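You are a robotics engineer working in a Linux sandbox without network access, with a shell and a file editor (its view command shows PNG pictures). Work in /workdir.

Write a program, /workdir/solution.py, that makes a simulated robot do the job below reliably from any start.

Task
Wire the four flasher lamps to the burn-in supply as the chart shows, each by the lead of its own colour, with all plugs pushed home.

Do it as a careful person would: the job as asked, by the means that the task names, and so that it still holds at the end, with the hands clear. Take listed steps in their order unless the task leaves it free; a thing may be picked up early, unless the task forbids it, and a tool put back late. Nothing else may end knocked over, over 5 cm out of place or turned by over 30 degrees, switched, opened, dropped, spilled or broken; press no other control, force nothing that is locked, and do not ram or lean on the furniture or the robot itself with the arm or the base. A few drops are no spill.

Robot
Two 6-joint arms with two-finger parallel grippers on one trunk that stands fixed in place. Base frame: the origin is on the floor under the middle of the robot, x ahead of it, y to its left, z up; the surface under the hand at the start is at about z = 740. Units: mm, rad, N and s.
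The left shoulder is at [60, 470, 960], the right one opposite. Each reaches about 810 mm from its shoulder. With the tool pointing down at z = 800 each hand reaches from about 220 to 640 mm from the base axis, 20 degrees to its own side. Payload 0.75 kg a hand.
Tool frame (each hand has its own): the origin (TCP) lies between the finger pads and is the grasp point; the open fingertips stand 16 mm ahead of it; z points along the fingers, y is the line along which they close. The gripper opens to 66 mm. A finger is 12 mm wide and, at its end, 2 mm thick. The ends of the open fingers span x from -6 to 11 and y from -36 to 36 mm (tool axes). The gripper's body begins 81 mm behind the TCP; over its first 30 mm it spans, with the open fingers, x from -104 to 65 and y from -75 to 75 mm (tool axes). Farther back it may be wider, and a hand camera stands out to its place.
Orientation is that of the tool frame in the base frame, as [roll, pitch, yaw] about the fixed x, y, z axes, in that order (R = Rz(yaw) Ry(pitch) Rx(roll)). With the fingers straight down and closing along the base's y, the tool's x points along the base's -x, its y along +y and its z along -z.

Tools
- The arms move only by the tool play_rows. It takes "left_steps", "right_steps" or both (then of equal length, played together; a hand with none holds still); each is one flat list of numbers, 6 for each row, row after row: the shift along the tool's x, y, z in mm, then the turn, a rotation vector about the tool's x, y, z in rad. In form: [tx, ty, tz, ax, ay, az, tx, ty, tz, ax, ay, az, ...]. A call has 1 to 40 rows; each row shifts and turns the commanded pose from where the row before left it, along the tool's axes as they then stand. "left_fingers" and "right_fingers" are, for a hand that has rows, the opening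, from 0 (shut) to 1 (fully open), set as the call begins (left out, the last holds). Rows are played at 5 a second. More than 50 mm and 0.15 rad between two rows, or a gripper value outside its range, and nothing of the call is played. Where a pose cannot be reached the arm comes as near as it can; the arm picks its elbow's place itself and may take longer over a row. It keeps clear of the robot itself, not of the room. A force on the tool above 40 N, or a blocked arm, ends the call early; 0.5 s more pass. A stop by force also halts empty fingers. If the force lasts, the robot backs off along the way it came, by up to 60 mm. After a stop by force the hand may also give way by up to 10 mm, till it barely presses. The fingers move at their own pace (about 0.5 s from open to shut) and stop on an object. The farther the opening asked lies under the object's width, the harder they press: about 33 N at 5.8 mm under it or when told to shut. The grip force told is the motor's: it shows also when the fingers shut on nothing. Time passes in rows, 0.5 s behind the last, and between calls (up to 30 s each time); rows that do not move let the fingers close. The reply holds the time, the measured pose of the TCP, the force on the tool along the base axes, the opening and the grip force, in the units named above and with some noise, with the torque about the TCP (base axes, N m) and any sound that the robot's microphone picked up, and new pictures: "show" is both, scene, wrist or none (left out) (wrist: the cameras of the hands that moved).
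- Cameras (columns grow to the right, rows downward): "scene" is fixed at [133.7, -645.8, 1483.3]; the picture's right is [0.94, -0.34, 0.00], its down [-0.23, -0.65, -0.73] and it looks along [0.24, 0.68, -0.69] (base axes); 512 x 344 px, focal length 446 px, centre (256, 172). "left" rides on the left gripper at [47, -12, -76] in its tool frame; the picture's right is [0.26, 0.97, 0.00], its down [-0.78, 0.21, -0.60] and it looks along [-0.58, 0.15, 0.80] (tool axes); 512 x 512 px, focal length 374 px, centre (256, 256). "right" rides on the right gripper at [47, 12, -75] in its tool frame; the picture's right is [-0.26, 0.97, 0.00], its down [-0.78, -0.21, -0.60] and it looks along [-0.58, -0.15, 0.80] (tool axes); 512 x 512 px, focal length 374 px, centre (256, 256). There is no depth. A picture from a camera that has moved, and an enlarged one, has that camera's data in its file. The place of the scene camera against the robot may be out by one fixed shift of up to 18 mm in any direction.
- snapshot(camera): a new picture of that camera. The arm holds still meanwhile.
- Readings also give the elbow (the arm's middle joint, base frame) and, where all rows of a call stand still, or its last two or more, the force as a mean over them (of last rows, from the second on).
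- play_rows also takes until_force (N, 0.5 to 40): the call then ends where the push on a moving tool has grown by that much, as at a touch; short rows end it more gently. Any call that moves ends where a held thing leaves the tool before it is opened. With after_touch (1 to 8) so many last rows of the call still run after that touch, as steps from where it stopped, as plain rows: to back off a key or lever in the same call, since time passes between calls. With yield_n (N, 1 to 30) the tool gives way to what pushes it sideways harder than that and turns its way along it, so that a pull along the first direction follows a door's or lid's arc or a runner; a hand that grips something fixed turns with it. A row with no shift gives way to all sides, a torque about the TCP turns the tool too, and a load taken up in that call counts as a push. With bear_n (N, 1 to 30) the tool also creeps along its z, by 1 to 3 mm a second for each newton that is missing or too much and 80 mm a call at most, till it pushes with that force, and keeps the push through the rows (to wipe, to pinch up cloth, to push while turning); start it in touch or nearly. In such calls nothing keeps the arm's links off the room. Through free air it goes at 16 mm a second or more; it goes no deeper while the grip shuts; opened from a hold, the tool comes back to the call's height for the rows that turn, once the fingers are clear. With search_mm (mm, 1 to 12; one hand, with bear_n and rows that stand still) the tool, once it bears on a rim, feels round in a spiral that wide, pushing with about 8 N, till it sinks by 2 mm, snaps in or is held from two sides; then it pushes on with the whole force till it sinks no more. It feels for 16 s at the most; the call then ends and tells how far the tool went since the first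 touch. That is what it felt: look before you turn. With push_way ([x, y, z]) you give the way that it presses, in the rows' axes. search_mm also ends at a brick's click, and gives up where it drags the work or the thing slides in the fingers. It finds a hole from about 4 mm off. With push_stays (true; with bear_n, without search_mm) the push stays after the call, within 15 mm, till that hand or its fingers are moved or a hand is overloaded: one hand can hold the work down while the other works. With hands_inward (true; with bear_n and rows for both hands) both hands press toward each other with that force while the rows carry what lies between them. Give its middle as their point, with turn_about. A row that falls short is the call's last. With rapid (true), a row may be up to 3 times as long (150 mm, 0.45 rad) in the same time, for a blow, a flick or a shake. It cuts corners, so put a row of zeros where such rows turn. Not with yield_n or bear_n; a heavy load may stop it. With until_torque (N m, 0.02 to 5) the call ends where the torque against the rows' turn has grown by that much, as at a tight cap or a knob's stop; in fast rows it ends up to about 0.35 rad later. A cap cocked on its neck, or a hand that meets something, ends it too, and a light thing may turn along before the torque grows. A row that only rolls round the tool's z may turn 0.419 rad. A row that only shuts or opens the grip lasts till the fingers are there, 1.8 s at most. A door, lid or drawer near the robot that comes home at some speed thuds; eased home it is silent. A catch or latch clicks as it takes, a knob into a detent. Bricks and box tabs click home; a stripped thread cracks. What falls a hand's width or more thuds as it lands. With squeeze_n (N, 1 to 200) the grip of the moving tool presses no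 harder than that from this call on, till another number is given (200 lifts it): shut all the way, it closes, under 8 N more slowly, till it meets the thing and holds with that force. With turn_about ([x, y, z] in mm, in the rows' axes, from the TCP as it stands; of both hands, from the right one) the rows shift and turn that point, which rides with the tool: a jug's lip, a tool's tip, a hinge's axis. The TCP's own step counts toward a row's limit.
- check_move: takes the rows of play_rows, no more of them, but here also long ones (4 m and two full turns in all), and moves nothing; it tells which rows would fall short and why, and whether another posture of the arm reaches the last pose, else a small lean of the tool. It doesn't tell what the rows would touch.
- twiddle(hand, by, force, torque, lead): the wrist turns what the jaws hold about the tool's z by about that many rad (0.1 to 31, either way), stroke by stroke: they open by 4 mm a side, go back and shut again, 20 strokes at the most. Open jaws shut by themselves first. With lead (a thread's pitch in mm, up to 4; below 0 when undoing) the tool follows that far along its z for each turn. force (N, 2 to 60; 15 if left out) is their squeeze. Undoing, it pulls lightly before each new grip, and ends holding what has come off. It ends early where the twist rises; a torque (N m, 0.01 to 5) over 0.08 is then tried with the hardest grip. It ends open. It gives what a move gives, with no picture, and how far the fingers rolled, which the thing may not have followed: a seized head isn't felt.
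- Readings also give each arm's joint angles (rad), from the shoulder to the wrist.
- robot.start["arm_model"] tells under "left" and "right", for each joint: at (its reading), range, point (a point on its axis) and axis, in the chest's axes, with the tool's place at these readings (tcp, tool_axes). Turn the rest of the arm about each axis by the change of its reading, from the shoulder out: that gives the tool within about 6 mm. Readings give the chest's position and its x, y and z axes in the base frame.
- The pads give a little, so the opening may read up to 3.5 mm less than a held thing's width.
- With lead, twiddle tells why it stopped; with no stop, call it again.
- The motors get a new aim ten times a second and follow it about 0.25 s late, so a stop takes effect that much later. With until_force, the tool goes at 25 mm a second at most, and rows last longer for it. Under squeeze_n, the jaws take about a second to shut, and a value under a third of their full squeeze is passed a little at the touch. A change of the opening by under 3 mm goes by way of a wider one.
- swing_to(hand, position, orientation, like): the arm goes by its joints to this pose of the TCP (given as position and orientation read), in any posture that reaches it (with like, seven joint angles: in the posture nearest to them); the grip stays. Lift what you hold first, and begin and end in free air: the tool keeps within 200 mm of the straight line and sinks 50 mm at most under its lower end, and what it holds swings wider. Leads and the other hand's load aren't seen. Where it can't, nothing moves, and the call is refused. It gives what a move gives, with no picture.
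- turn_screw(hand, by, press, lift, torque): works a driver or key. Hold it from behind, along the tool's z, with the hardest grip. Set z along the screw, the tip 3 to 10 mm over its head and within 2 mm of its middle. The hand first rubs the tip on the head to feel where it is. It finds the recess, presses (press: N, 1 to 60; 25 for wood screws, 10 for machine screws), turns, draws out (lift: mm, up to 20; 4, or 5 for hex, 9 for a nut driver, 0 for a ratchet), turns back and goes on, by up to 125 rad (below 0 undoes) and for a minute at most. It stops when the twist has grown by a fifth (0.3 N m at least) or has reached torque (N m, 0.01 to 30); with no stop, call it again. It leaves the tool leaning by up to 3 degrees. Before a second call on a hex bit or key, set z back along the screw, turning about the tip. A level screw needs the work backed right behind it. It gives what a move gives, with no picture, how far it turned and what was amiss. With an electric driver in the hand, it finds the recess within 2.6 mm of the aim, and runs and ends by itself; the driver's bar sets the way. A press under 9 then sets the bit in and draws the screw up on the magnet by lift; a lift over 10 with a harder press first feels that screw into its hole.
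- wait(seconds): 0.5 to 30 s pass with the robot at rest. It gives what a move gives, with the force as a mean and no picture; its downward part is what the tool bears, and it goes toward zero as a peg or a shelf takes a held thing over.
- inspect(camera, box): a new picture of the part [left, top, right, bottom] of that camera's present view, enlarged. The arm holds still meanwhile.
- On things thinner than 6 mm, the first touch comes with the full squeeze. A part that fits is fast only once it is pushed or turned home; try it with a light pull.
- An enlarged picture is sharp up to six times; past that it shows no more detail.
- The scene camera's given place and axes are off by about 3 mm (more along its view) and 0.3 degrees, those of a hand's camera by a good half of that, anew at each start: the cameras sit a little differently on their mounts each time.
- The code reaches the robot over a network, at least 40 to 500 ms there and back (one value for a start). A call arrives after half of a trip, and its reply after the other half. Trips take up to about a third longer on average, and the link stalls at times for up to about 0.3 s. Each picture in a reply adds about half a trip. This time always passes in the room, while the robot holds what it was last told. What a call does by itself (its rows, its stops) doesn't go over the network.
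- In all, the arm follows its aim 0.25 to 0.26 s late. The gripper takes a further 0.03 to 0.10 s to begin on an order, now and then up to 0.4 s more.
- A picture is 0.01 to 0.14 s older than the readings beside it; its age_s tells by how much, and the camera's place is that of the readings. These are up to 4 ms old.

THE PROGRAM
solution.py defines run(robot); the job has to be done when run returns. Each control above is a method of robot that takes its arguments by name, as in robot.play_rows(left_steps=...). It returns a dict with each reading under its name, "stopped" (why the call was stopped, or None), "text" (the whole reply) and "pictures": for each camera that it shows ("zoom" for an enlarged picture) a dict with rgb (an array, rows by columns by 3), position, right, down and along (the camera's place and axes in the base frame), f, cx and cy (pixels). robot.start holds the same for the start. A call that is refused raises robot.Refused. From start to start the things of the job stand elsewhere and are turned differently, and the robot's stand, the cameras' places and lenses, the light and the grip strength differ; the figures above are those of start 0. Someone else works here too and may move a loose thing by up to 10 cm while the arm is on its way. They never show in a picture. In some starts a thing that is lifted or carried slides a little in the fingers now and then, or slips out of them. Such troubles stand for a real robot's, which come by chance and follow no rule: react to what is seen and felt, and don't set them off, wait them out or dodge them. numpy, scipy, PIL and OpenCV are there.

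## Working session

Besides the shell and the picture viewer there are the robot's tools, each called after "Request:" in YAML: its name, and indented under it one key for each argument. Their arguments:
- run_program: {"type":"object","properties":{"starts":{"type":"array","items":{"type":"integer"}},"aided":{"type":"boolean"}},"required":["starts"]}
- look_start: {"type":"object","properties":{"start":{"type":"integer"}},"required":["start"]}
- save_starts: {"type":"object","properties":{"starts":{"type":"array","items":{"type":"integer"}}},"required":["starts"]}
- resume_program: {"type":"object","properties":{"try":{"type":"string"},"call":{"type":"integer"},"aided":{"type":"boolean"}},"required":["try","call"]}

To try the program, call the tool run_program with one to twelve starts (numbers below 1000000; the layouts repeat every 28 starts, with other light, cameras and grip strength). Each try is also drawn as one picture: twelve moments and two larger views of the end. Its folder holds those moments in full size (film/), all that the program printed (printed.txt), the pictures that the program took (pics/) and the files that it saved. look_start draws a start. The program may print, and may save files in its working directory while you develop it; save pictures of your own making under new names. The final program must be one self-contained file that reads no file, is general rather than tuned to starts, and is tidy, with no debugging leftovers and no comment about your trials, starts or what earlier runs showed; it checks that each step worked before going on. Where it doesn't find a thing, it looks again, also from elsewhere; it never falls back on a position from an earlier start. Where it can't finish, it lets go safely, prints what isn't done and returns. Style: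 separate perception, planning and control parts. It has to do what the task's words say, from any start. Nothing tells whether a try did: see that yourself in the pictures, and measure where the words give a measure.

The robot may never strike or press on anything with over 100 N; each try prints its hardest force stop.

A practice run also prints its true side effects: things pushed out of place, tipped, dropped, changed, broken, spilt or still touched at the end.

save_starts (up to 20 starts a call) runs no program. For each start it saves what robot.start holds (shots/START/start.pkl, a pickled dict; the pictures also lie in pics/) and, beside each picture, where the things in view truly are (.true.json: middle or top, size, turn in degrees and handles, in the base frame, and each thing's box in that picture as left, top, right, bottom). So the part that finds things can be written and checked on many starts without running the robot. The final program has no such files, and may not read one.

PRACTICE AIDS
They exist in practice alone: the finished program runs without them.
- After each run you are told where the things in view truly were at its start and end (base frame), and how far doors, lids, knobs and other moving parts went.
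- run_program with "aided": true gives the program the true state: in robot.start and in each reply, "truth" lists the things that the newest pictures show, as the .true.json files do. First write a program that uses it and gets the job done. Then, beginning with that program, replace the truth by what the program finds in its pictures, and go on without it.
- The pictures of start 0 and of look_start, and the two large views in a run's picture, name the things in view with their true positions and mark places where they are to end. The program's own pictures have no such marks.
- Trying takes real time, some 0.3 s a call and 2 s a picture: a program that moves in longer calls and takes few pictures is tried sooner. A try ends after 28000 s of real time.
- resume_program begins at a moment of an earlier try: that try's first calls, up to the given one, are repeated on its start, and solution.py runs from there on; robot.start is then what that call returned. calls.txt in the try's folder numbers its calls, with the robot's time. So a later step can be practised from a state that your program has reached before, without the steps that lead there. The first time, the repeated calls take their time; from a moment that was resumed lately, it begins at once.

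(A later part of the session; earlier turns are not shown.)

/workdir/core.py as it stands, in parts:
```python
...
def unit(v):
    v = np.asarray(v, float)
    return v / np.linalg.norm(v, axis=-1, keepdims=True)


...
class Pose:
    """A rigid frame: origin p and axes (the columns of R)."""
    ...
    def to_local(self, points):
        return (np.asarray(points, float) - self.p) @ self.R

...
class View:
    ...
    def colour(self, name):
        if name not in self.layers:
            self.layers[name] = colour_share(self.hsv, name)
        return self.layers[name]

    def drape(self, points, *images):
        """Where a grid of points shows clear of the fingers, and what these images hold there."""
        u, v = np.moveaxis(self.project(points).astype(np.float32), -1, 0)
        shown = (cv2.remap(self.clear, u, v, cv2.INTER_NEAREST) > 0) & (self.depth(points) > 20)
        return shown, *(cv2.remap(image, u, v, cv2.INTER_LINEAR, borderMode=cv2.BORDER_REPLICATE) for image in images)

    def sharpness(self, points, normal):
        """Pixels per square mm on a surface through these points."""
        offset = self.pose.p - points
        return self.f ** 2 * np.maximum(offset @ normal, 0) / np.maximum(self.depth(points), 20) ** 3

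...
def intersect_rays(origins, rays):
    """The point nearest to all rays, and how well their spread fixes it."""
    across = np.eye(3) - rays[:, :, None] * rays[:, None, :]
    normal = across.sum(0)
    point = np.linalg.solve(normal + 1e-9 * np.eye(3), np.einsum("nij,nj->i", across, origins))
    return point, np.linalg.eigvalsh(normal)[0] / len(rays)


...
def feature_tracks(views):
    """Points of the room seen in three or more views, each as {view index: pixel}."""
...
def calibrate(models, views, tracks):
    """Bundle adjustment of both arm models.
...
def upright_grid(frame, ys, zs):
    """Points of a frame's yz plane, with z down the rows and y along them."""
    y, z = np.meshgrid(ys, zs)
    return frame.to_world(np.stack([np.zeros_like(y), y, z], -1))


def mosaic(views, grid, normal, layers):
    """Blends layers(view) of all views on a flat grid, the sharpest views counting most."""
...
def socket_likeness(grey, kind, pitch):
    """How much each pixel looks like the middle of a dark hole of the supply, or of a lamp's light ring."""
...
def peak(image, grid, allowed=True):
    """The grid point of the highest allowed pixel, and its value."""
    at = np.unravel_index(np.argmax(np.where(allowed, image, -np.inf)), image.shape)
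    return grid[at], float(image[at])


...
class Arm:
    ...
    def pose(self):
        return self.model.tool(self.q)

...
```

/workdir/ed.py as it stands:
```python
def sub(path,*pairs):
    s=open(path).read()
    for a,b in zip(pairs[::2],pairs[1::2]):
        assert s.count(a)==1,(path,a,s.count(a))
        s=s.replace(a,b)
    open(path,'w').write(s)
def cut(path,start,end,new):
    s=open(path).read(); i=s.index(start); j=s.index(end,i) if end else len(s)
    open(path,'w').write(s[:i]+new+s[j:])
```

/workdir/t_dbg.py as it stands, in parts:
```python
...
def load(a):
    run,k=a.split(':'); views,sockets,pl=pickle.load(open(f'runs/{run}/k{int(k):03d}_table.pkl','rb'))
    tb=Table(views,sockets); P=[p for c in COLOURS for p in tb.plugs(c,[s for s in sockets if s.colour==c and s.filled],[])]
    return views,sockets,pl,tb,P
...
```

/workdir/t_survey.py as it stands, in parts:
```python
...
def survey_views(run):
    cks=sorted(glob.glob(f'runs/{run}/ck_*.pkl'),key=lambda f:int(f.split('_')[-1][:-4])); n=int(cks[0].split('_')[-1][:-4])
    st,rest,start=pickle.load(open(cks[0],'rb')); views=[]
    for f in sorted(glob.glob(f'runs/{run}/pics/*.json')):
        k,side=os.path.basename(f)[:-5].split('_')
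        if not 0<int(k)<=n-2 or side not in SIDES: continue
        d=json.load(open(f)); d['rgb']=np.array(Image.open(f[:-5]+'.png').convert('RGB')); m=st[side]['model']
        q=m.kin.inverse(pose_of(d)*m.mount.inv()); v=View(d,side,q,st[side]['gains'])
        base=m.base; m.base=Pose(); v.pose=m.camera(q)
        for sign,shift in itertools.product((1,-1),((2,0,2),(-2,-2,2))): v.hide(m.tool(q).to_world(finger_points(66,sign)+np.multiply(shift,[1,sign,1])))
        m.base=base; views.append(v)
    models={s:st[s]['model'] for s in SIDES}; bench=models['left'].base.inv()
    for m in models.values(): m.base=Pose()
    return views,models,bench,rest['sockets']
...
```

View /workdir/tmp/s.png

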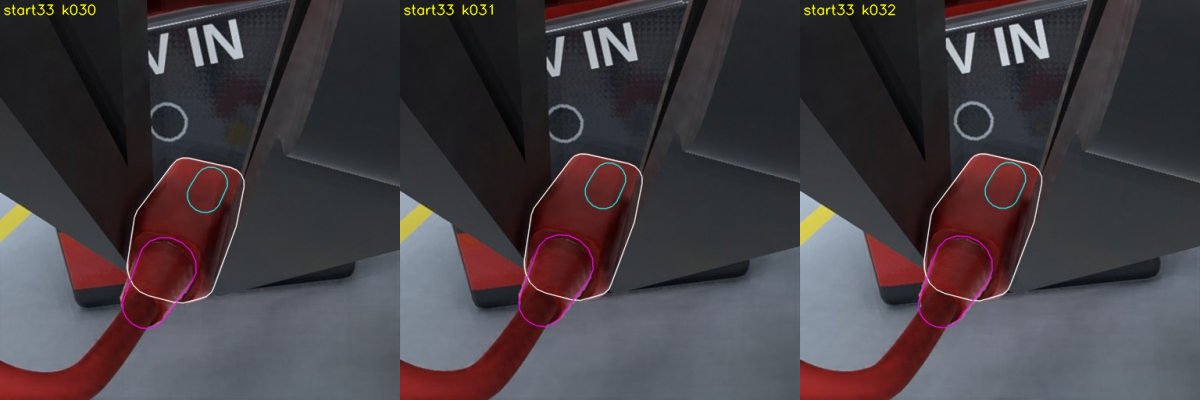

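```bash
cd /workdir && ls runs/028_start33/ck_* | sed 's/.*ck_//' | sort -n | head -3; head -48 runs/028_start33/calls.txt | cut -c1-100 | tail -30; cat runs/028_start33/pics/004_left.json | cut -c1-500
```

```text
28.pkl
36.pkl
69.pkl
19 86.3 s play_rows
20 88.6 s play_rows
21 93.5 s play_rows
22 97.0 s play_rows
23 103.3 s play_rows
24 106.0 s play_rows
25 109.1 s play_rows
26 112.6 s play_rows
27 119.0 s snapshot
28 119.2 s snapshot
29 119.8 s snapshot
30 121.8 s play_rows
31 124.3 s play_rows
32 125.9 s play_rows
33 126.1 s snapshot
34 128.1 s play_rows
35 130.2 s play_rows
36 131.8 s play_rows
37 144.2 s play_rows
38 144.3 s inspect
39 145.6 s play_rows
40 146.6 s play_rows
41 147.8 s play_rows
42 148.8 s play_rows
43 150.2 s play_rows
44 152.0 s play_rows
45 155.0 s play_rows
46 156.4 s play_rows
47 158.4 s play_rows
48 158.5 s inspect
{"position": [144.8, 5.4, 956.7], "right": [-0.1967, 0.7814, -0.5924], "down": [0.2514, 0.6241, 0.7397], "along": [0.9477, -0.0034, -0.3192], "f": 374.0, "cx": 256.0, "cy": 256.0, "age_s": 0.025}
```

```bash
cd /workdir && python - <<'EOF'
from ed import *
sub('t_survey.py',"        if not 0<int(k)<=n-2 or side not in SIDES: continue","        if int(k)==0 or side not in SIDES: continue\n        if len(views)==count: break",
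"; views=[]\n","; views=[]\n    count=len([l for l in open(f'runs/{run}/log.txt') if l.startswith('survey')][-1].split('[')[1].split(']')[0].split())\n")
EOF
python t_survey.py 028_start33
```

```text
20
[210.  62. 229.  59.   1. 114. 163. 111. 168.  54. 189.  37. 159. 169. 114.  97.  45. 159. 237. 137.]
[[ -0.7   68.24  36.78]
 [ -0.59  24.25  36.28]
 [ -0.48 -19.26  36.28]
 [ -0.36 -63.25  35.78]] {'red': array([ -1.18, 251.79,  33.38]), 'yellow': array([  -0.12, -156.75,   35.21]), 'green': array([ -0.94, 161.25,  36.85]), 'blue': array([   0.12, -251.76,   35.12])}
```

View /workdir/tmp/s.png

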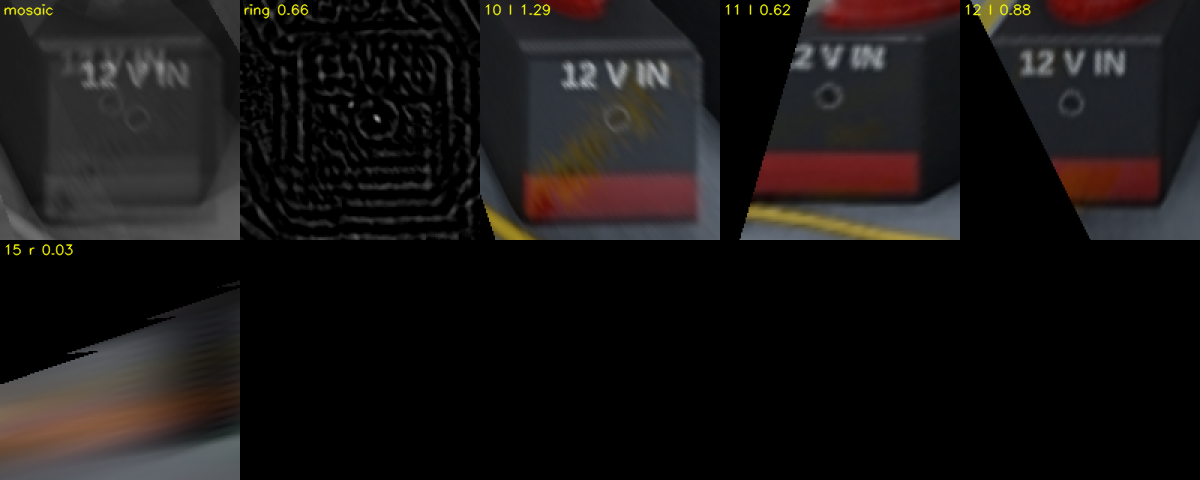

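```bash
cd /workdir && cat > t_tri.py <<'EOF'
from t_survey import *
for run in sys.argv[1:]:
    views,models,bench,sockets=survey_views(run)
    points,fits=calibrate(models,views,feature_tracks(views))
    used=[v for v,c in zip(views,fits) if c>=20]
    print(run,len(views),[ (s,m.errors.round(3).tolist()) for s,m in models.items()])
    for s in sockets:
        if s.kind=='supply' and s.colour not in('yellow','green'): continue
        O=[];R=[];txt=''
        for i,v in enumerate(used):
            st=np.arange(18,-18,-.4); grid=upright_grid(bench*Pose(s.point),st,st)
            shown,g=v.drape(grid,v.grey); sh=v.sharpness(grid,-bench.R[:,0]).mean()
            if sh<0.3: continue
            p,sc=peak(socket_likeness(g,s.kind,.4),grid,ndimage.minimum_filter(shown,25))
            if sc>(.55 if s.kind=='lamp' else .75):
                O.append(v.pose.p); R.append(unit(p-v.pose.p)); txt+=f' {i}{v.side[0]}({bench.to_local(p)[1]:.0f},{bench.to_local(p)[2]:.0f}|{sc:.2f})'
        if len(O)>1:
            O,R=np.array(O),np.array(R); P,sp=intersect_rays(O,R); miss=np.linalg.norm(np.cross(P-O,R),axis=1)
            print('  ',s.kind[0],s.colour[0],s.point.round(1),'tri',bench.to_local(P).round(1),'miss %.1f'%miss.max(),txt)
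        else: print('  ',s.kind[0],s.colour[0],s.point.round(1),txt)
    loc=bench.to_local(points); m=(np.abs(loc[:,0])<15)&(loc[:,2]>5)&(loc[:,2]<90)
    print('   front pts',[(int(y),round(float(np.median(loc[m&(np.abs(loc[:,1]-y)<35),0])),1),int((m&(np.abs(loc[:,1]-y)<35)).sum())) for y in(255,160,60,0,-60,-160,-255) if (m&(np.abs(loc[:,1]-y)<35)).any()])
EOF
python t_tri.py 028_start33 028_start34 028_start64 | cut -c1-260; grep "^sight" runs/028_start33/log.txt | head -7 | cut -c1-120
```

```text
028_start33 20 [('left', [-0.001, -0.003, 0.001, -0.016, 0.034, -0.003, 0.492, 1.224, -0.572, 0.002, -0.001, -0.001]), ('right', [-0.016, -0.004, 0.005, 0.061, 0.02, 0.024, 0.035, 0.132, 0.479, -0.005, 0.001, 0.001])]
   s y [-0.  65.8 36.3] tri [-2.3 68.3 40.1] miss 10.2  1l(67,36|0.97) 3l(67,36|0.97) 4r(69,37|0.97) 7r(69,50|0.76) 9l(68,35|0.96) 11l(69,37|0.97) 12l(68,36|0.96) 13l(67,33|0.94) 14r(70,35|0.96)
   l y [  -0.  -159.3   35.2] tri [   0.5 -156.7   35. ] miss 0.3  0l(-156,35|0.81) 5r(-157,35|0.80) 7r(-157,36|0.76) 9l(-156,36|0.63) 14r(-157,36|0.77) 16r(-157,35|0.83) 17r(-157,36|0.76) 18r(-158,36|0.58)
   l r [ -0.  249.3  33.4] tri [ -3.4 255.7  39.4] miss 0.4  10l(250,31|0.69) 11l(259,38|0.70) 12l(258,36|0.79)
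   l b [  -0.  -254.3   34.6] tri [   1.4 -251.3   34. ] miss 0.6  0l(-250,35|0.83) 5r(-252,35|0.88) 7r(-252,35|0.87) 14r(-250,37|0.78) 16r(-251,35|0.79) 17r(-251,36|0.76) 18r(-253,37|0.64)
   s g [ -0.  -65.8  35.7] tri [ -0.3 -63.1  36. ] miss 0.4  0l(-63,36|0.97) 1l(-64,35|0.95) 3l(-64,35|0.95) 4r(-63,36|0.98) 5r(-63,36|0.95) 7r(-63,36|0.95) 9l(-63,36|0.96) 11l(-63,36|0.98) 12l(-63,36|0.96) 14r(-63,36|0.96) 16r(-63,36|0.98) 17r(-63,36|0.96)
   l g [ -0.  158.8  36.8] tri [ -2.1 161.7  38.3] miss 0.3  1l(161,36|0.84) 3l(161,36|0.87) 4r(163,37|0.84) 11l(163,38|0.73) 12l(162,36|0.73)
   front pts [(60, -1.1, 7), (0, -0.3, 21), (-60, -0.3, 28), (-160, -1.5, 2)]
028_start34 20 [('left', [0.024, 0.007, -0.002, -0.076, 0.012, 0.008, 0.765, -1.156, -2.292, 0.002, 0.003, 0.002]), ('right', [0.004, 0.002, 0.001, -0.009, -0.001, -0.006, 0.599, 1.359, -6.418, 0.003, -0.003, -0.002])]
   s y [ 0.  66.3 36.2] tri [-0.5 64.4 36.8] miss 0.4  1l(64,37|0.99) 3l(64,37|0.98) 4r(64,37|0.99) 6r(65,36|0.96) 9l(63,35|0.96) 10l(64,36|0.98) 11l(65,37|0.99) 12r(65,36|0.97)
   l y [  -0.  -161.3   35.7] tri [   0.4 -162.6   35.5] miss 0.5  0l(-162,36|0.84) 2l(-162,36|0.62) 3l(-162,36|0.69) 5r(-163,36|0.86) 7r(-163,36|0.81) 8l(-162,36|0.72) 10l(-162,36|0.78) 12r(-162,36|0.83) 14r(-162,36|0.81) 15r(-162,36|0.78) 16r(-163,36|0.72)
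   l r [ -0.  254.8  35. ] tri [ -1.  254.4  37.7] miss 0.4  4r(255,37|0.82) 6r(256,36|0.56) 9l(253,36|0.80) 10l(255,37|0.81) 11l(255,37|0.74)
   l b [  -0.  -256.8   35.3] tri [   0.5 -258.    34.8] miss 0.5  0l(-258,35|0.85) 2l(-258,36|0.65) 5r(-258,35|0.90) 7r(-258,35|0.88) 8l(-258,35|0.71) 13r(-260,35|0.70) 15r(-258,35|0.80) 16r(-258,36|0.77)
   s g [ -0.  -66.3  36. ] tri [  0.1 -68.2  35.9] miss 0.3  0l(-68,36|0.99) 1l(-68,36|0.97) 2l(-68,36|0.97) 3l(-68,36|0.98) 4r(-68,36|0.99) 5r(-69,36|0.98) 6r(-68,36|0.96) 7r(-69,36|0.97) 8l(-68,36|0.98) 10l(-68,36|0.98) 11l(-68,36|0.99) 12r(-68,36|0.99) 14r(
   l g [ -0.  160.8  36.1] tri [ -0.7 158.9  37.3] miss 0.5  1l(159,37|0.86) 3l(159,37|0.88) 4r(159,37|0.83) 6r(160,36|0.59) 9l(158,36|0.71) 10l(159,36|0.80) 12r(161,36|0.60)
   front pts [(60, 0.4, 4), (0, 0.6, 19), (-60, 0.2, 23), (-160, 5.9, 3)]
028_start64 20 [('left', [0.04, 0.002, -0.011, -0.09, -0.047, 0.036, 1.519, -2.87, 2.473, 0.002, -0.0, -0.0]), ('right', [-0.01, -0.008, -0.002, 0.014, -0.004, -0.052, 0.38, 2.034, 2.842, 0.002, 0.002, 0.001])]
   s y [-0.  66.  35.8] tri [-0.8 68.7 35.8] miss 0.5  1l(68,35|0.94) 3l(68,35|0.95) 4l(65,30|0.88) 5r(69,35|0.98) 7r(69,34|0.96) 8r(70,35|0.96) 9l(68,35|0.94) 10l(69,35|0.97) 11l(68,35|0.96) 12l(69,35|0.96) 14r(69,35|0.99) 15r(69,35|0.99)
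   l y [   0.  -160.5   36.2] tri [  -0.5 -157.8   36. ] miss 0.3  0l(-158,36|0.59) 6r(-158,36|0.83) 8r(-157,35|0.88) 10l(-159,35|0.64) 12l(-158,36|0.86) 13r(-158,35|0.86) 15r(-158,35|0.92)
   l r [ -0.  255.5  36.2] tri [ -1.3 258.   35.9] miss 0.2  5r(259,35|0.79) 9l(257,35|0.72) 14r(260,35|0.81)
   l b [  -0.  -255.    35.8] tri [  -1.2 -252.7   36.5] miss 0.4  0l(-253,36|0.61) 8r(-253,35|0.90) 13r(-253,35|0.88)
   s g [ -0.  -66.   36.2] tri [ -0.6 -63.6  35.8] miss 0.3  0l(-64,36|0.94) 1l(-64,35|0.93) 2l(-64,35|0.93) 3l(-64,35|0.93) 5r(-64,35|0.99) 6r(-63,36|0.98) 7r(-64,35|0.97) 8r(-63,35|0.98) 10l(-64,35|0.96) 11l(-65,35|0.93) 12l(-64,35|0.96) 13r(-63,35|0.99) 14r
   l g [ -0.  160.5  35.8] tri [ -1.1 162.8  35.8] miss 0.6  1l(163,35|0.74) 3l(163,35|0.76) 4l(161,29|0.57) 5r(163,36|0.82) 9l(162,35|0.60) 11l(163,34|0.80) 15r(163,35|0.87)
   front pts [(160, -0.9, 6), (60, -0.2, 18), (0, -0.3, 32), (-60, -0.3, 27), (-160, 1.2, 5)]
sight 0.67 [-0.2 -0.9 -1.1] [-0.   2.   0.3] hole [ 0.   0.  -0.4] roll 0.0
sight 0.75 [ 1.  -0.2 -0.5] [-0.   0.6  0.3] hole [0.  2.1 0.9] roll 0.1
sight 0.99 [-0.9 -0.4 -1.1] [ 0.   2.8 -0.7] hole [0.  0.9 0.5] roll 0.0
sight 0.81 [1.  0.1 0.1] [ 0.   1.  -0.1] hole [ 0.   0.2 -0.3] roll -0.4
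sight 0.96 [-0.8 -1.1 -0.3] [-0.  -0.2 -0. ] hole [ 0.   0.6 -0.7] roll 0.4
sight 0.91 [ 0.5 -0.4 -0.9] [ 0.   0.6 -0.5] hole None roll 0.4
sight 0.89 [ 0.5  0.1 -0.2] [-0.  -0.3 -0.2] hole None roll 0.4
```

```bash
cd /workdir && cat > t_tri2.py <<'EOF'
from t_survey import *
def focus(views,bench,s):
    best=(None,-1)
    st=np.arange(16,-16,-.5)
    for dx in np.arange(-6,6.1,1):
        grid=upright_grid(bench*Pose(s.point+[dx,0,0]),st,st)
        (g,),_=mosaic(views,grid,-bench.R[:,0],lambda v:[v.grey])
        p,sc=peak(socket_likeness(g,s.kind,.5),grid,np.linalg.norm(grid-grid[32,32],axis=-1)<10)
        if sc>best[1]: best=(bench.to_local(p),sc)
    return best
def tri(views,bench,s):
    O=[];R=[];W=[]
    st=np.arange(16,-16,-.4); grid=upright_grid(bench*Pose(s.point),st,st)
    for v in views:
        shown,g=v.drape(grid,v.grey); sh=v.sharpness(grid,-bench.R[:,0]).mean()
        if sh<0.3: continue
        p,sc=peak(socket_likeness(g,s.kind,.4),grid,ndimage.minimum_filter(shown,25))
        if sc>(.55 if s.kind=='lamp' else .85): O.append(bench.to_local(v.pose.p)); R.append(unit(bench.to_local(p)-O[-1]))
    if not O: return s.point,0
    O,R=np.array(O),np.array(R); w=np.ones(len(O)); A=np.eye(3)-R[:,:,None]*R[:,None,:]
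    for it in range(6):
        N=(A*w[:,None,None]).sum(0)+np.diag([.15,1e-4,1e-4]); P=np.linalg.solve(N,np.einsum('n,nij,nj->i',w,A,O)+np.diag([.15,1e-4,1e-4])@s.point)
        w=1/(1+np.sum(np.cross(P-O,R)**2,1))
    return P,len(O)
E=[]
for run in sys.argv[1:]:
    run=os.path.basename(run)
    views,models,bench,sockets=survey_views(run); holes={}
    for f in sorted(glob.glob(f'runs/{run}/k0[0-6]*_sight.pkl')):
        v,pose,hole=pickle.load(open(f,'rb')); s=min(sockets,key=lambda s:np.linalg.norm(s.point-pose.p))
        if hole is None:
            st=np.arange(16,-16,-.15); grid=upright_grid(Pose(s.point),st,st); hole,sc=peak(socket_likeness(v.drape(grid,v.grey)[1],s.kind,.15),grid,np.linalg.norm(grid-s.point,axis=-1)<10)
            if sc<.6 or s.kind=='supply': continue
        holes.setdefault(s,hole)
    row=run
    for s,h in holes.items():
        if s.kind=='lamp':
            t,n=tri(views,bench,s); e=(np.linalg.norm((s.point-h)[1:]),np.linalg.norm((t-h)[1:]),t[0]); E.append(e); row+=f' | {s.colour[0]} {e[0]:.1f} tri {e[1]:.1f} x{t[0]:+.1f} n{n}'
    print(row,flush=True)
E=np.array(E); print(np.sqrt((E**2).mean(0)),E.max(0))
EOF
python t_tri2.py runs/02[678]_* 2>&1 | cut -c1-200
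```

```text
026_start19 | y 1.4 tri 0.6 x-0.7 n6 | r 0.7 tri 0.4 x+1.1 n8 | g 0.8 tri 0.8 x+0.5 n10 | b 1.3 tri 0.5 x+0.0 n1
026_start20 | y 1.1 tri 1.5 x+0.2 n10 | r 0.3 tri 1.3 x+0.6 n6 | g 0.4 tri 1.3 x+1.4 n6 | b 1.5 tri 2.5 x+0.5 n5
026_start24 | y 0.7 tri 0.4 x-0.9 n5 | r 0.5 tri 0.3 x+0.2 n5 | b 0.7 tri 0.5 x-0.9 n6 | g 0.6 tri 0.6 x+0.2 n7
026_start25 | r 2.1 tri 1.5 x+0.2 n5 | y 0.4 tri 0.9 x-1.0 n9 | g 1.5 tri 0.8 x+0.3 n8 | b 0.4 tri 0.7 x-0.6 n6
026_start27 | r 0.1 tri 1.0 x-1.2 n5 | y 0.2 tri 1.2 x+0.0 n7 | b 0.2 tri 1.1 x-0.8 n6 | g 0.4 tri 1.3 x-1.0 n7
026_start29 | y 0.3 tri 0.6 x-0.6 n7 | r 1.4 tri 0.8 x-0.9 n6 | b 0.8 tri 0.9 x-0.7 n4 | g 1.2 tri 0.9 x-0.7 n9
026_start30 | g 1.0 tri 1.5 x+0.4 n8 | r 1.6 tri 2.3 x+0.3 n5 | y 0.7 tri 0.5 x-1.2 n8 | b 1.2 tri 0.1 x-1.5 n8
026_start31 | r 0.9 tri 0.9 x-0.0 n5 | y 0.3 tri 1.4 x-0.6 n9 | b 0.7 tri 1.4 x-0.5 n6 | g 0.7 tri 1.0 x+0.2 n8
026_start35 | y 0.9 tri 1.0 x-1.0 n3 | r 0.4 tri 1.7 x-0.7 n6 | b 0.9 tri 0.6 x-0.6 n4 | g 0.3 tri 1.6 x-0.9 n9
026_start50 | r 1.5 tri 0.7 x-1.1 n8 | y 0.6 tri 1.2 x+2.0 n7 | g 1.0 tri 0.5 x-0.3 n7 | b 2.4 tri 1.0 x+2.1 n3
026_start51 | y 1.2 tri 1.2 x-0.2 n6 | r 1.1 tri 0.7 x-0.2 n8 | b 1.4 tri 1.3 x-0.1 n3 | g 0.7 tri 1.4 x-0.3 n12
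026_start54 | r 0.2 tri 0.5 x+0.1 n5 | y 0.1 tri 0.8 x-0.5 n8 | b 0.9 tri 1.3 x-0.6 n3 | g 0.9 tri 0.3 x-0.3 n14
027_start32 | r 1.0 tri 0.4 x-0.7 n7 | y 0.6 tri 0.5 x-0.5 n6 | b 0.8 tri 0.4 x-0.4 n5 | g 0.5 tri 0.8 x-1.2 n11
027_start36 | r 1.4 tri 2.0 x+0.0 n4 | b 1.0 tri 0.7 x-0.6 n8 | y 0.8 tri 0.6 x-0.3 n12 | g 0.6 tri 0.9 x+0.4 n9
027_start47 | y 1.2 tri 1.3 x-0.8 n6 | r 0.3 tri 1.0 x+1.0 n5 | b 2.0 tri 1.4 x-0.0 n1 | g 0.8 tri 0.8 x+0.0 n10
027_start48 | y 0.4 tri 1.4 x+0.3 n9 | r 0.7 tri 0.7 x+0.5 n6 | b 1.0 tri 1.4 x-0.2 n5 | g 0.3 tri 0.2 x+0.1 n8
027_start52 | y 0.5 tri 1.1 x-0.5 n7 | r 0.5 tri 0.5 x+0.4 n4 | b 0.7 tri 0.5 x-1.1 n5 | g 0.3 tri 1.1 x+0.5 n8
027_start59 | y 0.1 tri 0.1 x+1.3 n8 | r 1.4 tri 0.5 x-1.8 n5 | g 1.1 tri 0.7 x-2.0 n8 | b 0.5 tri 0.4 x+1.6 n6
028_start33 | g 2.4 tri 2.4 x-1.9 n5 | y 0.3 tri 0.5 x+1.1 n8 | r 9.1 tri 4.1 x-3.0 n3
028_start34 | r 1.6 tri 1.8 x-0.9 n5 | y 1.9 tri 1.4 x-0.2 n11 | g 0.6 tri 2.1 x-0.8 n8 | b 2.0 tri 1.8 x-0.4 n8
028_start37 | r 0.7 tri 0.3 x-0.9 n6 | y 0.6 tri 1.1 x-0.3 n9 | b 0.7 tri 1.3 x-0.5 n5 | g 0.7 tri 0.9 x-0.5 n12
028_start38 | y 0.3 tri 0.5 x-0.3 n8 | r 0.4 tri 1.0 x+0.2 n4 | g 0.4 tri 1.1 x+0.2 n6 | b 0.9 tri 0.4 x-0.4 n5
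028_start60 | r 0.8 tri 1.2 x+1.5 n7 | y 0.4 tri 1.6 x-1.7 n7 | b 0.6 tri 2.2 x-2.4 n6 | g 0.6 tri 1.1 x+0.1 n11
028_start64 | r 0.9 tri 1.4 x-0.4 n4 | y 1.0 tri 1.1 x+0.6 n9 | g 0.8 tri 1.0 x-1.2 n8 | b 1.7 tri 1.6 x+0.7 n5
028_start75 | y 1.4 tri 0.6 x-0.5 n7 | r 0.4 tri 1.1 x+0.5 n6 | g 0.3 tri 0.5 x+0.2 n6 | b 2.2 tri 1.2 x-0.0 n1
028_start87 | y 0.4 tri 1.1 x-0.8 n9 | r 0.8 tri 1.3 x-1.4 n5 | g 1.3 tri 0.7 x-1.4 n6 | b 0.2 tri 0.5 x-0.4 n5
[1.33 1.18 0.91] [9.09 4.14 2.15]
```

```bash
cd /workdir && cat > t_hole.py <<'EOF'
import dev,core,glob,os; from dev import *
S={'supply':[],'lamp':[]}; ims=[]; lab=[]
for run in sys.argv[1:]:
    f=sorted(glob.glob(f'{run}/k*_table.pkl'))[0]; sockets=pickle.load(open(f,'rb'))[1]
    for f in sorted(glob.glob(f'{run}/k0[0-3]*_sight.pkl' if 'start33' in run else f'{run}/k0*_sight.pkl')):
        v,pose,hole=pickle.load(open(f,'rb')); s=min(sockets,key=lambda s:np.linalg.norm(s.point-pose.p))
        st=np.arange(17,-17,-.2); grid=upright_grid(Pose(s.point),st,st); L=socket_likeness(v.drape(grid,v.grey)[1],s.kind,.2)
        win=np.linalg.norm(grid-s.point,axis=-1)<11
        if hole is None: p,sc=peak(L,grid,win); print('none',f[5:-10],s.kind,(p-s.point).round(1),round(sc,2)); continue
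        d=np.linalg.norm((grid-hole)[...,1:],axis=-1)
        S[s.kind].append((peak(L,grid,d<1)[1],peak(L,grid,win&(d>3.5))[1]))
for k,a in S.items():
    a=np.array(a); print(k,len(a),'true',np.percentile(a[:,0],[0,2,10,50]).round(2),'false',np.percentile(a[:,1],[50,90,98,100]).round(2))
EOF
python t_hole.py runs/02[678]_*
```

```text
none 026_start20/k048 supply [0.  0.  1.4] 0.54
none 026_start20/k063 supply [ 0.  -1.   2.6] 0.43
none 026_start20/k064 supply [ 0.  -4.2 -3.6] 0.5
none 026_start24/k048 lamp [ 0.  -0.8  0. ] 0.36
none 027_start36/k038 supply [ 0.  -1.4  1. ] 0.49
none 027_start47/k028 supply [0.  0.2 2.2] 0.53
none 028_start33/k030 lamp [0.  7.  5.8] 0.81
none 028_start33/k031 lamp [0.  6.8 5.8] 0.76
none 028_start33/k032 lamp [0.  6.8 6.2] 0.84
none 028_start33/k033 lamp [0.  6.6 5.8] 0.78
none 028_start33/k034 lamp [0.  7.  6.2] 0.7
none 028_start33/k035 lamp [0.  6.8 5.8] 0.84
none 028_start33/k036 lamp [0.  7.  5.8] 0.75
none 028_start38/k027 supply [ 0.  -0.2  0.4] 0.5
supply 113 true [0.76 0.83 0.95 0.97] false [0.4  0.54 0.6  0.65]
lamp 106 true [0.73 0.75 0.78 0.82] false [0.24 0.28 0.35 0.38]
```

```bash
cd /workdir && ls && wc -l src/*.py && cat src/e_fixture.py
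```

```text
__pycache__
build.sh
core.py
dev.py
devlib.py
ed.py
final.py
fitkin.py
fitkin2.py
hooks.py
kin.py
make_solution.py
pics
runs
sfm.py
sh.py
sheet.py
shots
solution.py
src
start0
stub.py
stub_force.py
t_body.py
t_body2.py
t_body3.py
t_body4.py
t_body5.py
t_cal2.py
t_calib.py
t_cmp.py
t_cons.py
t_cons2.py
t_dbg.py
t_f.py
t_g.py
t_h.py
t_hang.py
t_hole.py
t_hull.py
t_k.py
t_lay.py
t_m.py
t_mount.py
t_o.py
t_o2.py
t_p.py
t_plan.py
t_q.py
t_raise.py
t_rect.py
t_room.py
t_s.py
t_seat.py
t_shape.py
t_shape2.py
t_shift.py
t_survey.py
t_t.py
t_tab.py
t_tri.py
t_tri2.py
t_view.py
tmp
tools_sheet.py
tools_truth.py
vw.py
   192 src/a_base.py
   223 src/b_calib.py
    19 src/c_colour.py
   160 src/d_plug.py
   141 src/e_fixture.py
   246 src/f_table.py
   403 src/k_plan.py
   177 src/m_arm.py
   315 src/n_skills.py
   161 src/y_job.py
  2037 total
# ======================================================================================
# Perception: supply, lamps and chart
# ======================================================================================

SOCKET_HEIGHT, SOCKET_PITCH, SOCKET_RADIUS = 36.0, 44.0, 3.5
STRIPE_SIZE, STRIPE_DROP = (11, 54), 26.5    # a lamp's coloured stripe, and how far it lies under the socket


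@dataclass(eq=False)
class Socket:
    kind: str
    colour: str
    point: np.ndarray
    filled: bool = False
    roll: float = 0.0

    def __str__(self):
        return f"the {self.colour} lead's socket on the {self.kind}"


def upright_grid(frame, ys, zs):
    """Points of a frame's yz plane, with z down the rows and y along them."""
    y, z = np.meshgrid(ys, zs)
    return frame.to_world(np.stack([np.zeros_like(y), y, z], -1))


def mosaic(views, grid, normal, layers):
    """Blends layers(view) of all views on a flat grid, the sharpest views counting most."""
    sums, total = 0.0, 1e-12
    for view in views:
        shown, *images = view.drape(grid, *layers(view))
        weight = shown * view.sharpness(grid, normal) ** 2
        sums, total = sums + np.array(images) * weight, total + weight
    return np.float32(sums / total), total > 1e-6


def front_planes(points):
    """Upright planes that face the robot and hold many points of the room, the fullest first."""
    height = points[:, 2] - TABLE_GUESS
    flat = points[(height > 5) & (height < 90) & (np.abs(points[:, 0] - 500) < 160), :2]
    while len(flat) >= 8:
        best = np.zeros(len(flat), bool)
        for slope in np.arange(-0.3, 0.301, 0.004):
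            x = flat[:, 0] - slope * flat[:, 1]
            near = np.abs(x[:, None] - x) < 1.5
            best = max(best, near[near.sum(1).argmax()], key=np.sum)
        if best.sum() < 8:
            return
        for reach in (1.5, 1.0, 0.7):
            line = np.polyfit(flat[best, 1], flat[best, 0], 1)
            miss = np.abs(np.polyval(line, flat[:, 1]) - flat[:, 0])
            best = miss <= max(reach, np.sort(miss)[7])
        yield Pose([line[1], 0, 0], rot_z(-np.arctan(line[0])))
        flat = flat[miss > 3]


def socket_likeness(grey, kind, pitch):
    """How much each pixel looks like the middle of a dark hole of the supply, or of a lamp's light ring."""
    half = int(5.4 / pitch)
    beyond = np.hypot(*np.mgrid[-half:half + 1, -half:half + 1]) * pitch - SOCKET_RADIUS
    pattern = np.tanh(beyond / 0.5) if kind == "supply" else np.exp(-(beyond / 0.6) ** 2)
    grain = np.random.default_rng(0).normal(0, 0.003, grey.shape)
    padded = np.pad(np.float32(grey + grain), half, "edge")
    if kind == "lamp":
        padded -= cv2.GaussianBlur(padded, (0, 0), 1.5 / pitch)
        pattern -= cv2.GaussianBlur(pattern, (0, 0), 1.5 / pitch)
    return cv2.matchTemplate(padded, np.float32(pattern), cv2.TM_CCOEFF_NORMED)


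def peak(image, grid, allowed=True):
    """The grid point of the highest allowed pixel, and its value."""
    at = np.unravel_index(np.argmax(np.where(allowed, image, -np.inf)), image.shape)
    return grid[at], float(image[at])


def find_front(views, points):
    """The supply's sockets from left to right and each lamp's socket by colour, as far as they are seen."""
    pitch = 0.5
    for plane in front_planes(points):
        grid = upright_grid(plane, np.arange(520, -520, -pitch), TABLE_GUESS + np.arange(62, -12, -pitch))
        (grey, *colours), _ = mosaic(views, grid, -plane.R[:, 0],
                                     lambda view: [view.grey] + [view.colour(c) for c in COLOURS])
        holes = socket_likeness(grey, "supply", pitch)
        places = (1.5 - np.arange(4)) * SOCKET_PITCH
        near = ndimage.maximum_filter(holes, 9)
        middle, score = peak(np.min([np.roll(near, int(y / pitch), 1) for y in places], 0), grid)
        if score < 0.7:
            continue
        supply = [peak(holes, grid, np.linalg.norm(grid - middle - y * plane.R[:, 1], axis=-1) < 6)[0] for y in places]
        rings, lamps = socket_likeness(grey, "lamp", pitch), {}
        for colour, layer in zip(COLOURS, colours):
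            stripe = ndimage.uniform_filter(layer, [int(side / pitch) for side in STRIPE_SIZE])
            stripe = np.roll(stripe, -int(STRIPE_DROP / pitch), 0)
            allowed = (stripe > 0.4) & (np.abs(grid[..., 2] - middle[2]) < 9) & (rings > 0.4)
            if allowed.any():
                lamps[colour] = peak(rings + stripe, grid, allowed)[0]
        return supply, lamps
    return [], {}


def bench_frame(supply, lamps):
    """The frame on the table under the middle of the supply's front: x into the supply, y along the sockets."""
    points = np.array(supply + list(lamps.values()))
    along = np.linalg.svd(points - points.mean(0))[2][0]
    along *= np.sign(along[1])
    into = unit(np.cross(along, UP))
    up = np.cross(into, along)
    return Pose(np.mean(supply, 0) - SOCKET_HEIGHT * up, np.array([into, along, up]).T)


def read_chart(views, bench):
    """The colours of the chart's rows from the top, which is from socket 1 on; None if the views don't agree."""
    grid = upright_grid(bench * Pose([200, 0, 0]), np.arange(330, -330, -1.0), np.arange(300, -30, -1.0))
    votes = Counter()
    for view in views:
        shown, hsv, *colours = view.drape(grid, view.hsv, *[view.colour(c) for c in COLOURS])
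        paper = shown & (hsv[..., 1] < 0.16) & (hsv[..., 2] > 0.6 * np.percentile(view.hsv[..., 2], 97))
        between = np.roll(paper, 7, 0) & np.roll(paper, -7, 0)
        lines = [ndimage.binary_opening(ndimage.binary_dilation(between & (layer > 0.3), np.ones((3, 1))),
                                        np.ones((1, 11))) for layer in colours]
        for column in np.flatnonzero(np.all([line.any(0) for line in lines], 0)):
            rows = np.array([np.median(np.flatnonzero(line[:, column])) for line in lines])
            gaps = np.diff(np.sort(rows))
            if gaps.min() > max(20, 0.6 * gaps.max()):
                votes[tuple(COLOURS[k] for k in np.argsort(rows))] += 1
    for order, count in votes.most_common(1):
        if count >= 25 and count > 0.8 * sum(votes.values()):
            return order
    return None


def find_socket(view, socket, near):
    """The socket's middle in a close view, within a few mm of near; None if it does not show."""
    pitch = 0.15
    steps = np.arange(11, -11, -pitch)
    grid = upright_grid(Pose(near), steps, steps)
    likeness = socket_likeness(view.drape(grid, view.grey)[1], socket.kind, pitch)
    point, score = peak(likeness, grid, np.linalg.norm(grid - near, axis=-1) < 5.5)
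    return point if score > {"supply": 0.7, "lamp": 0.45}[socket.kind] else None
```

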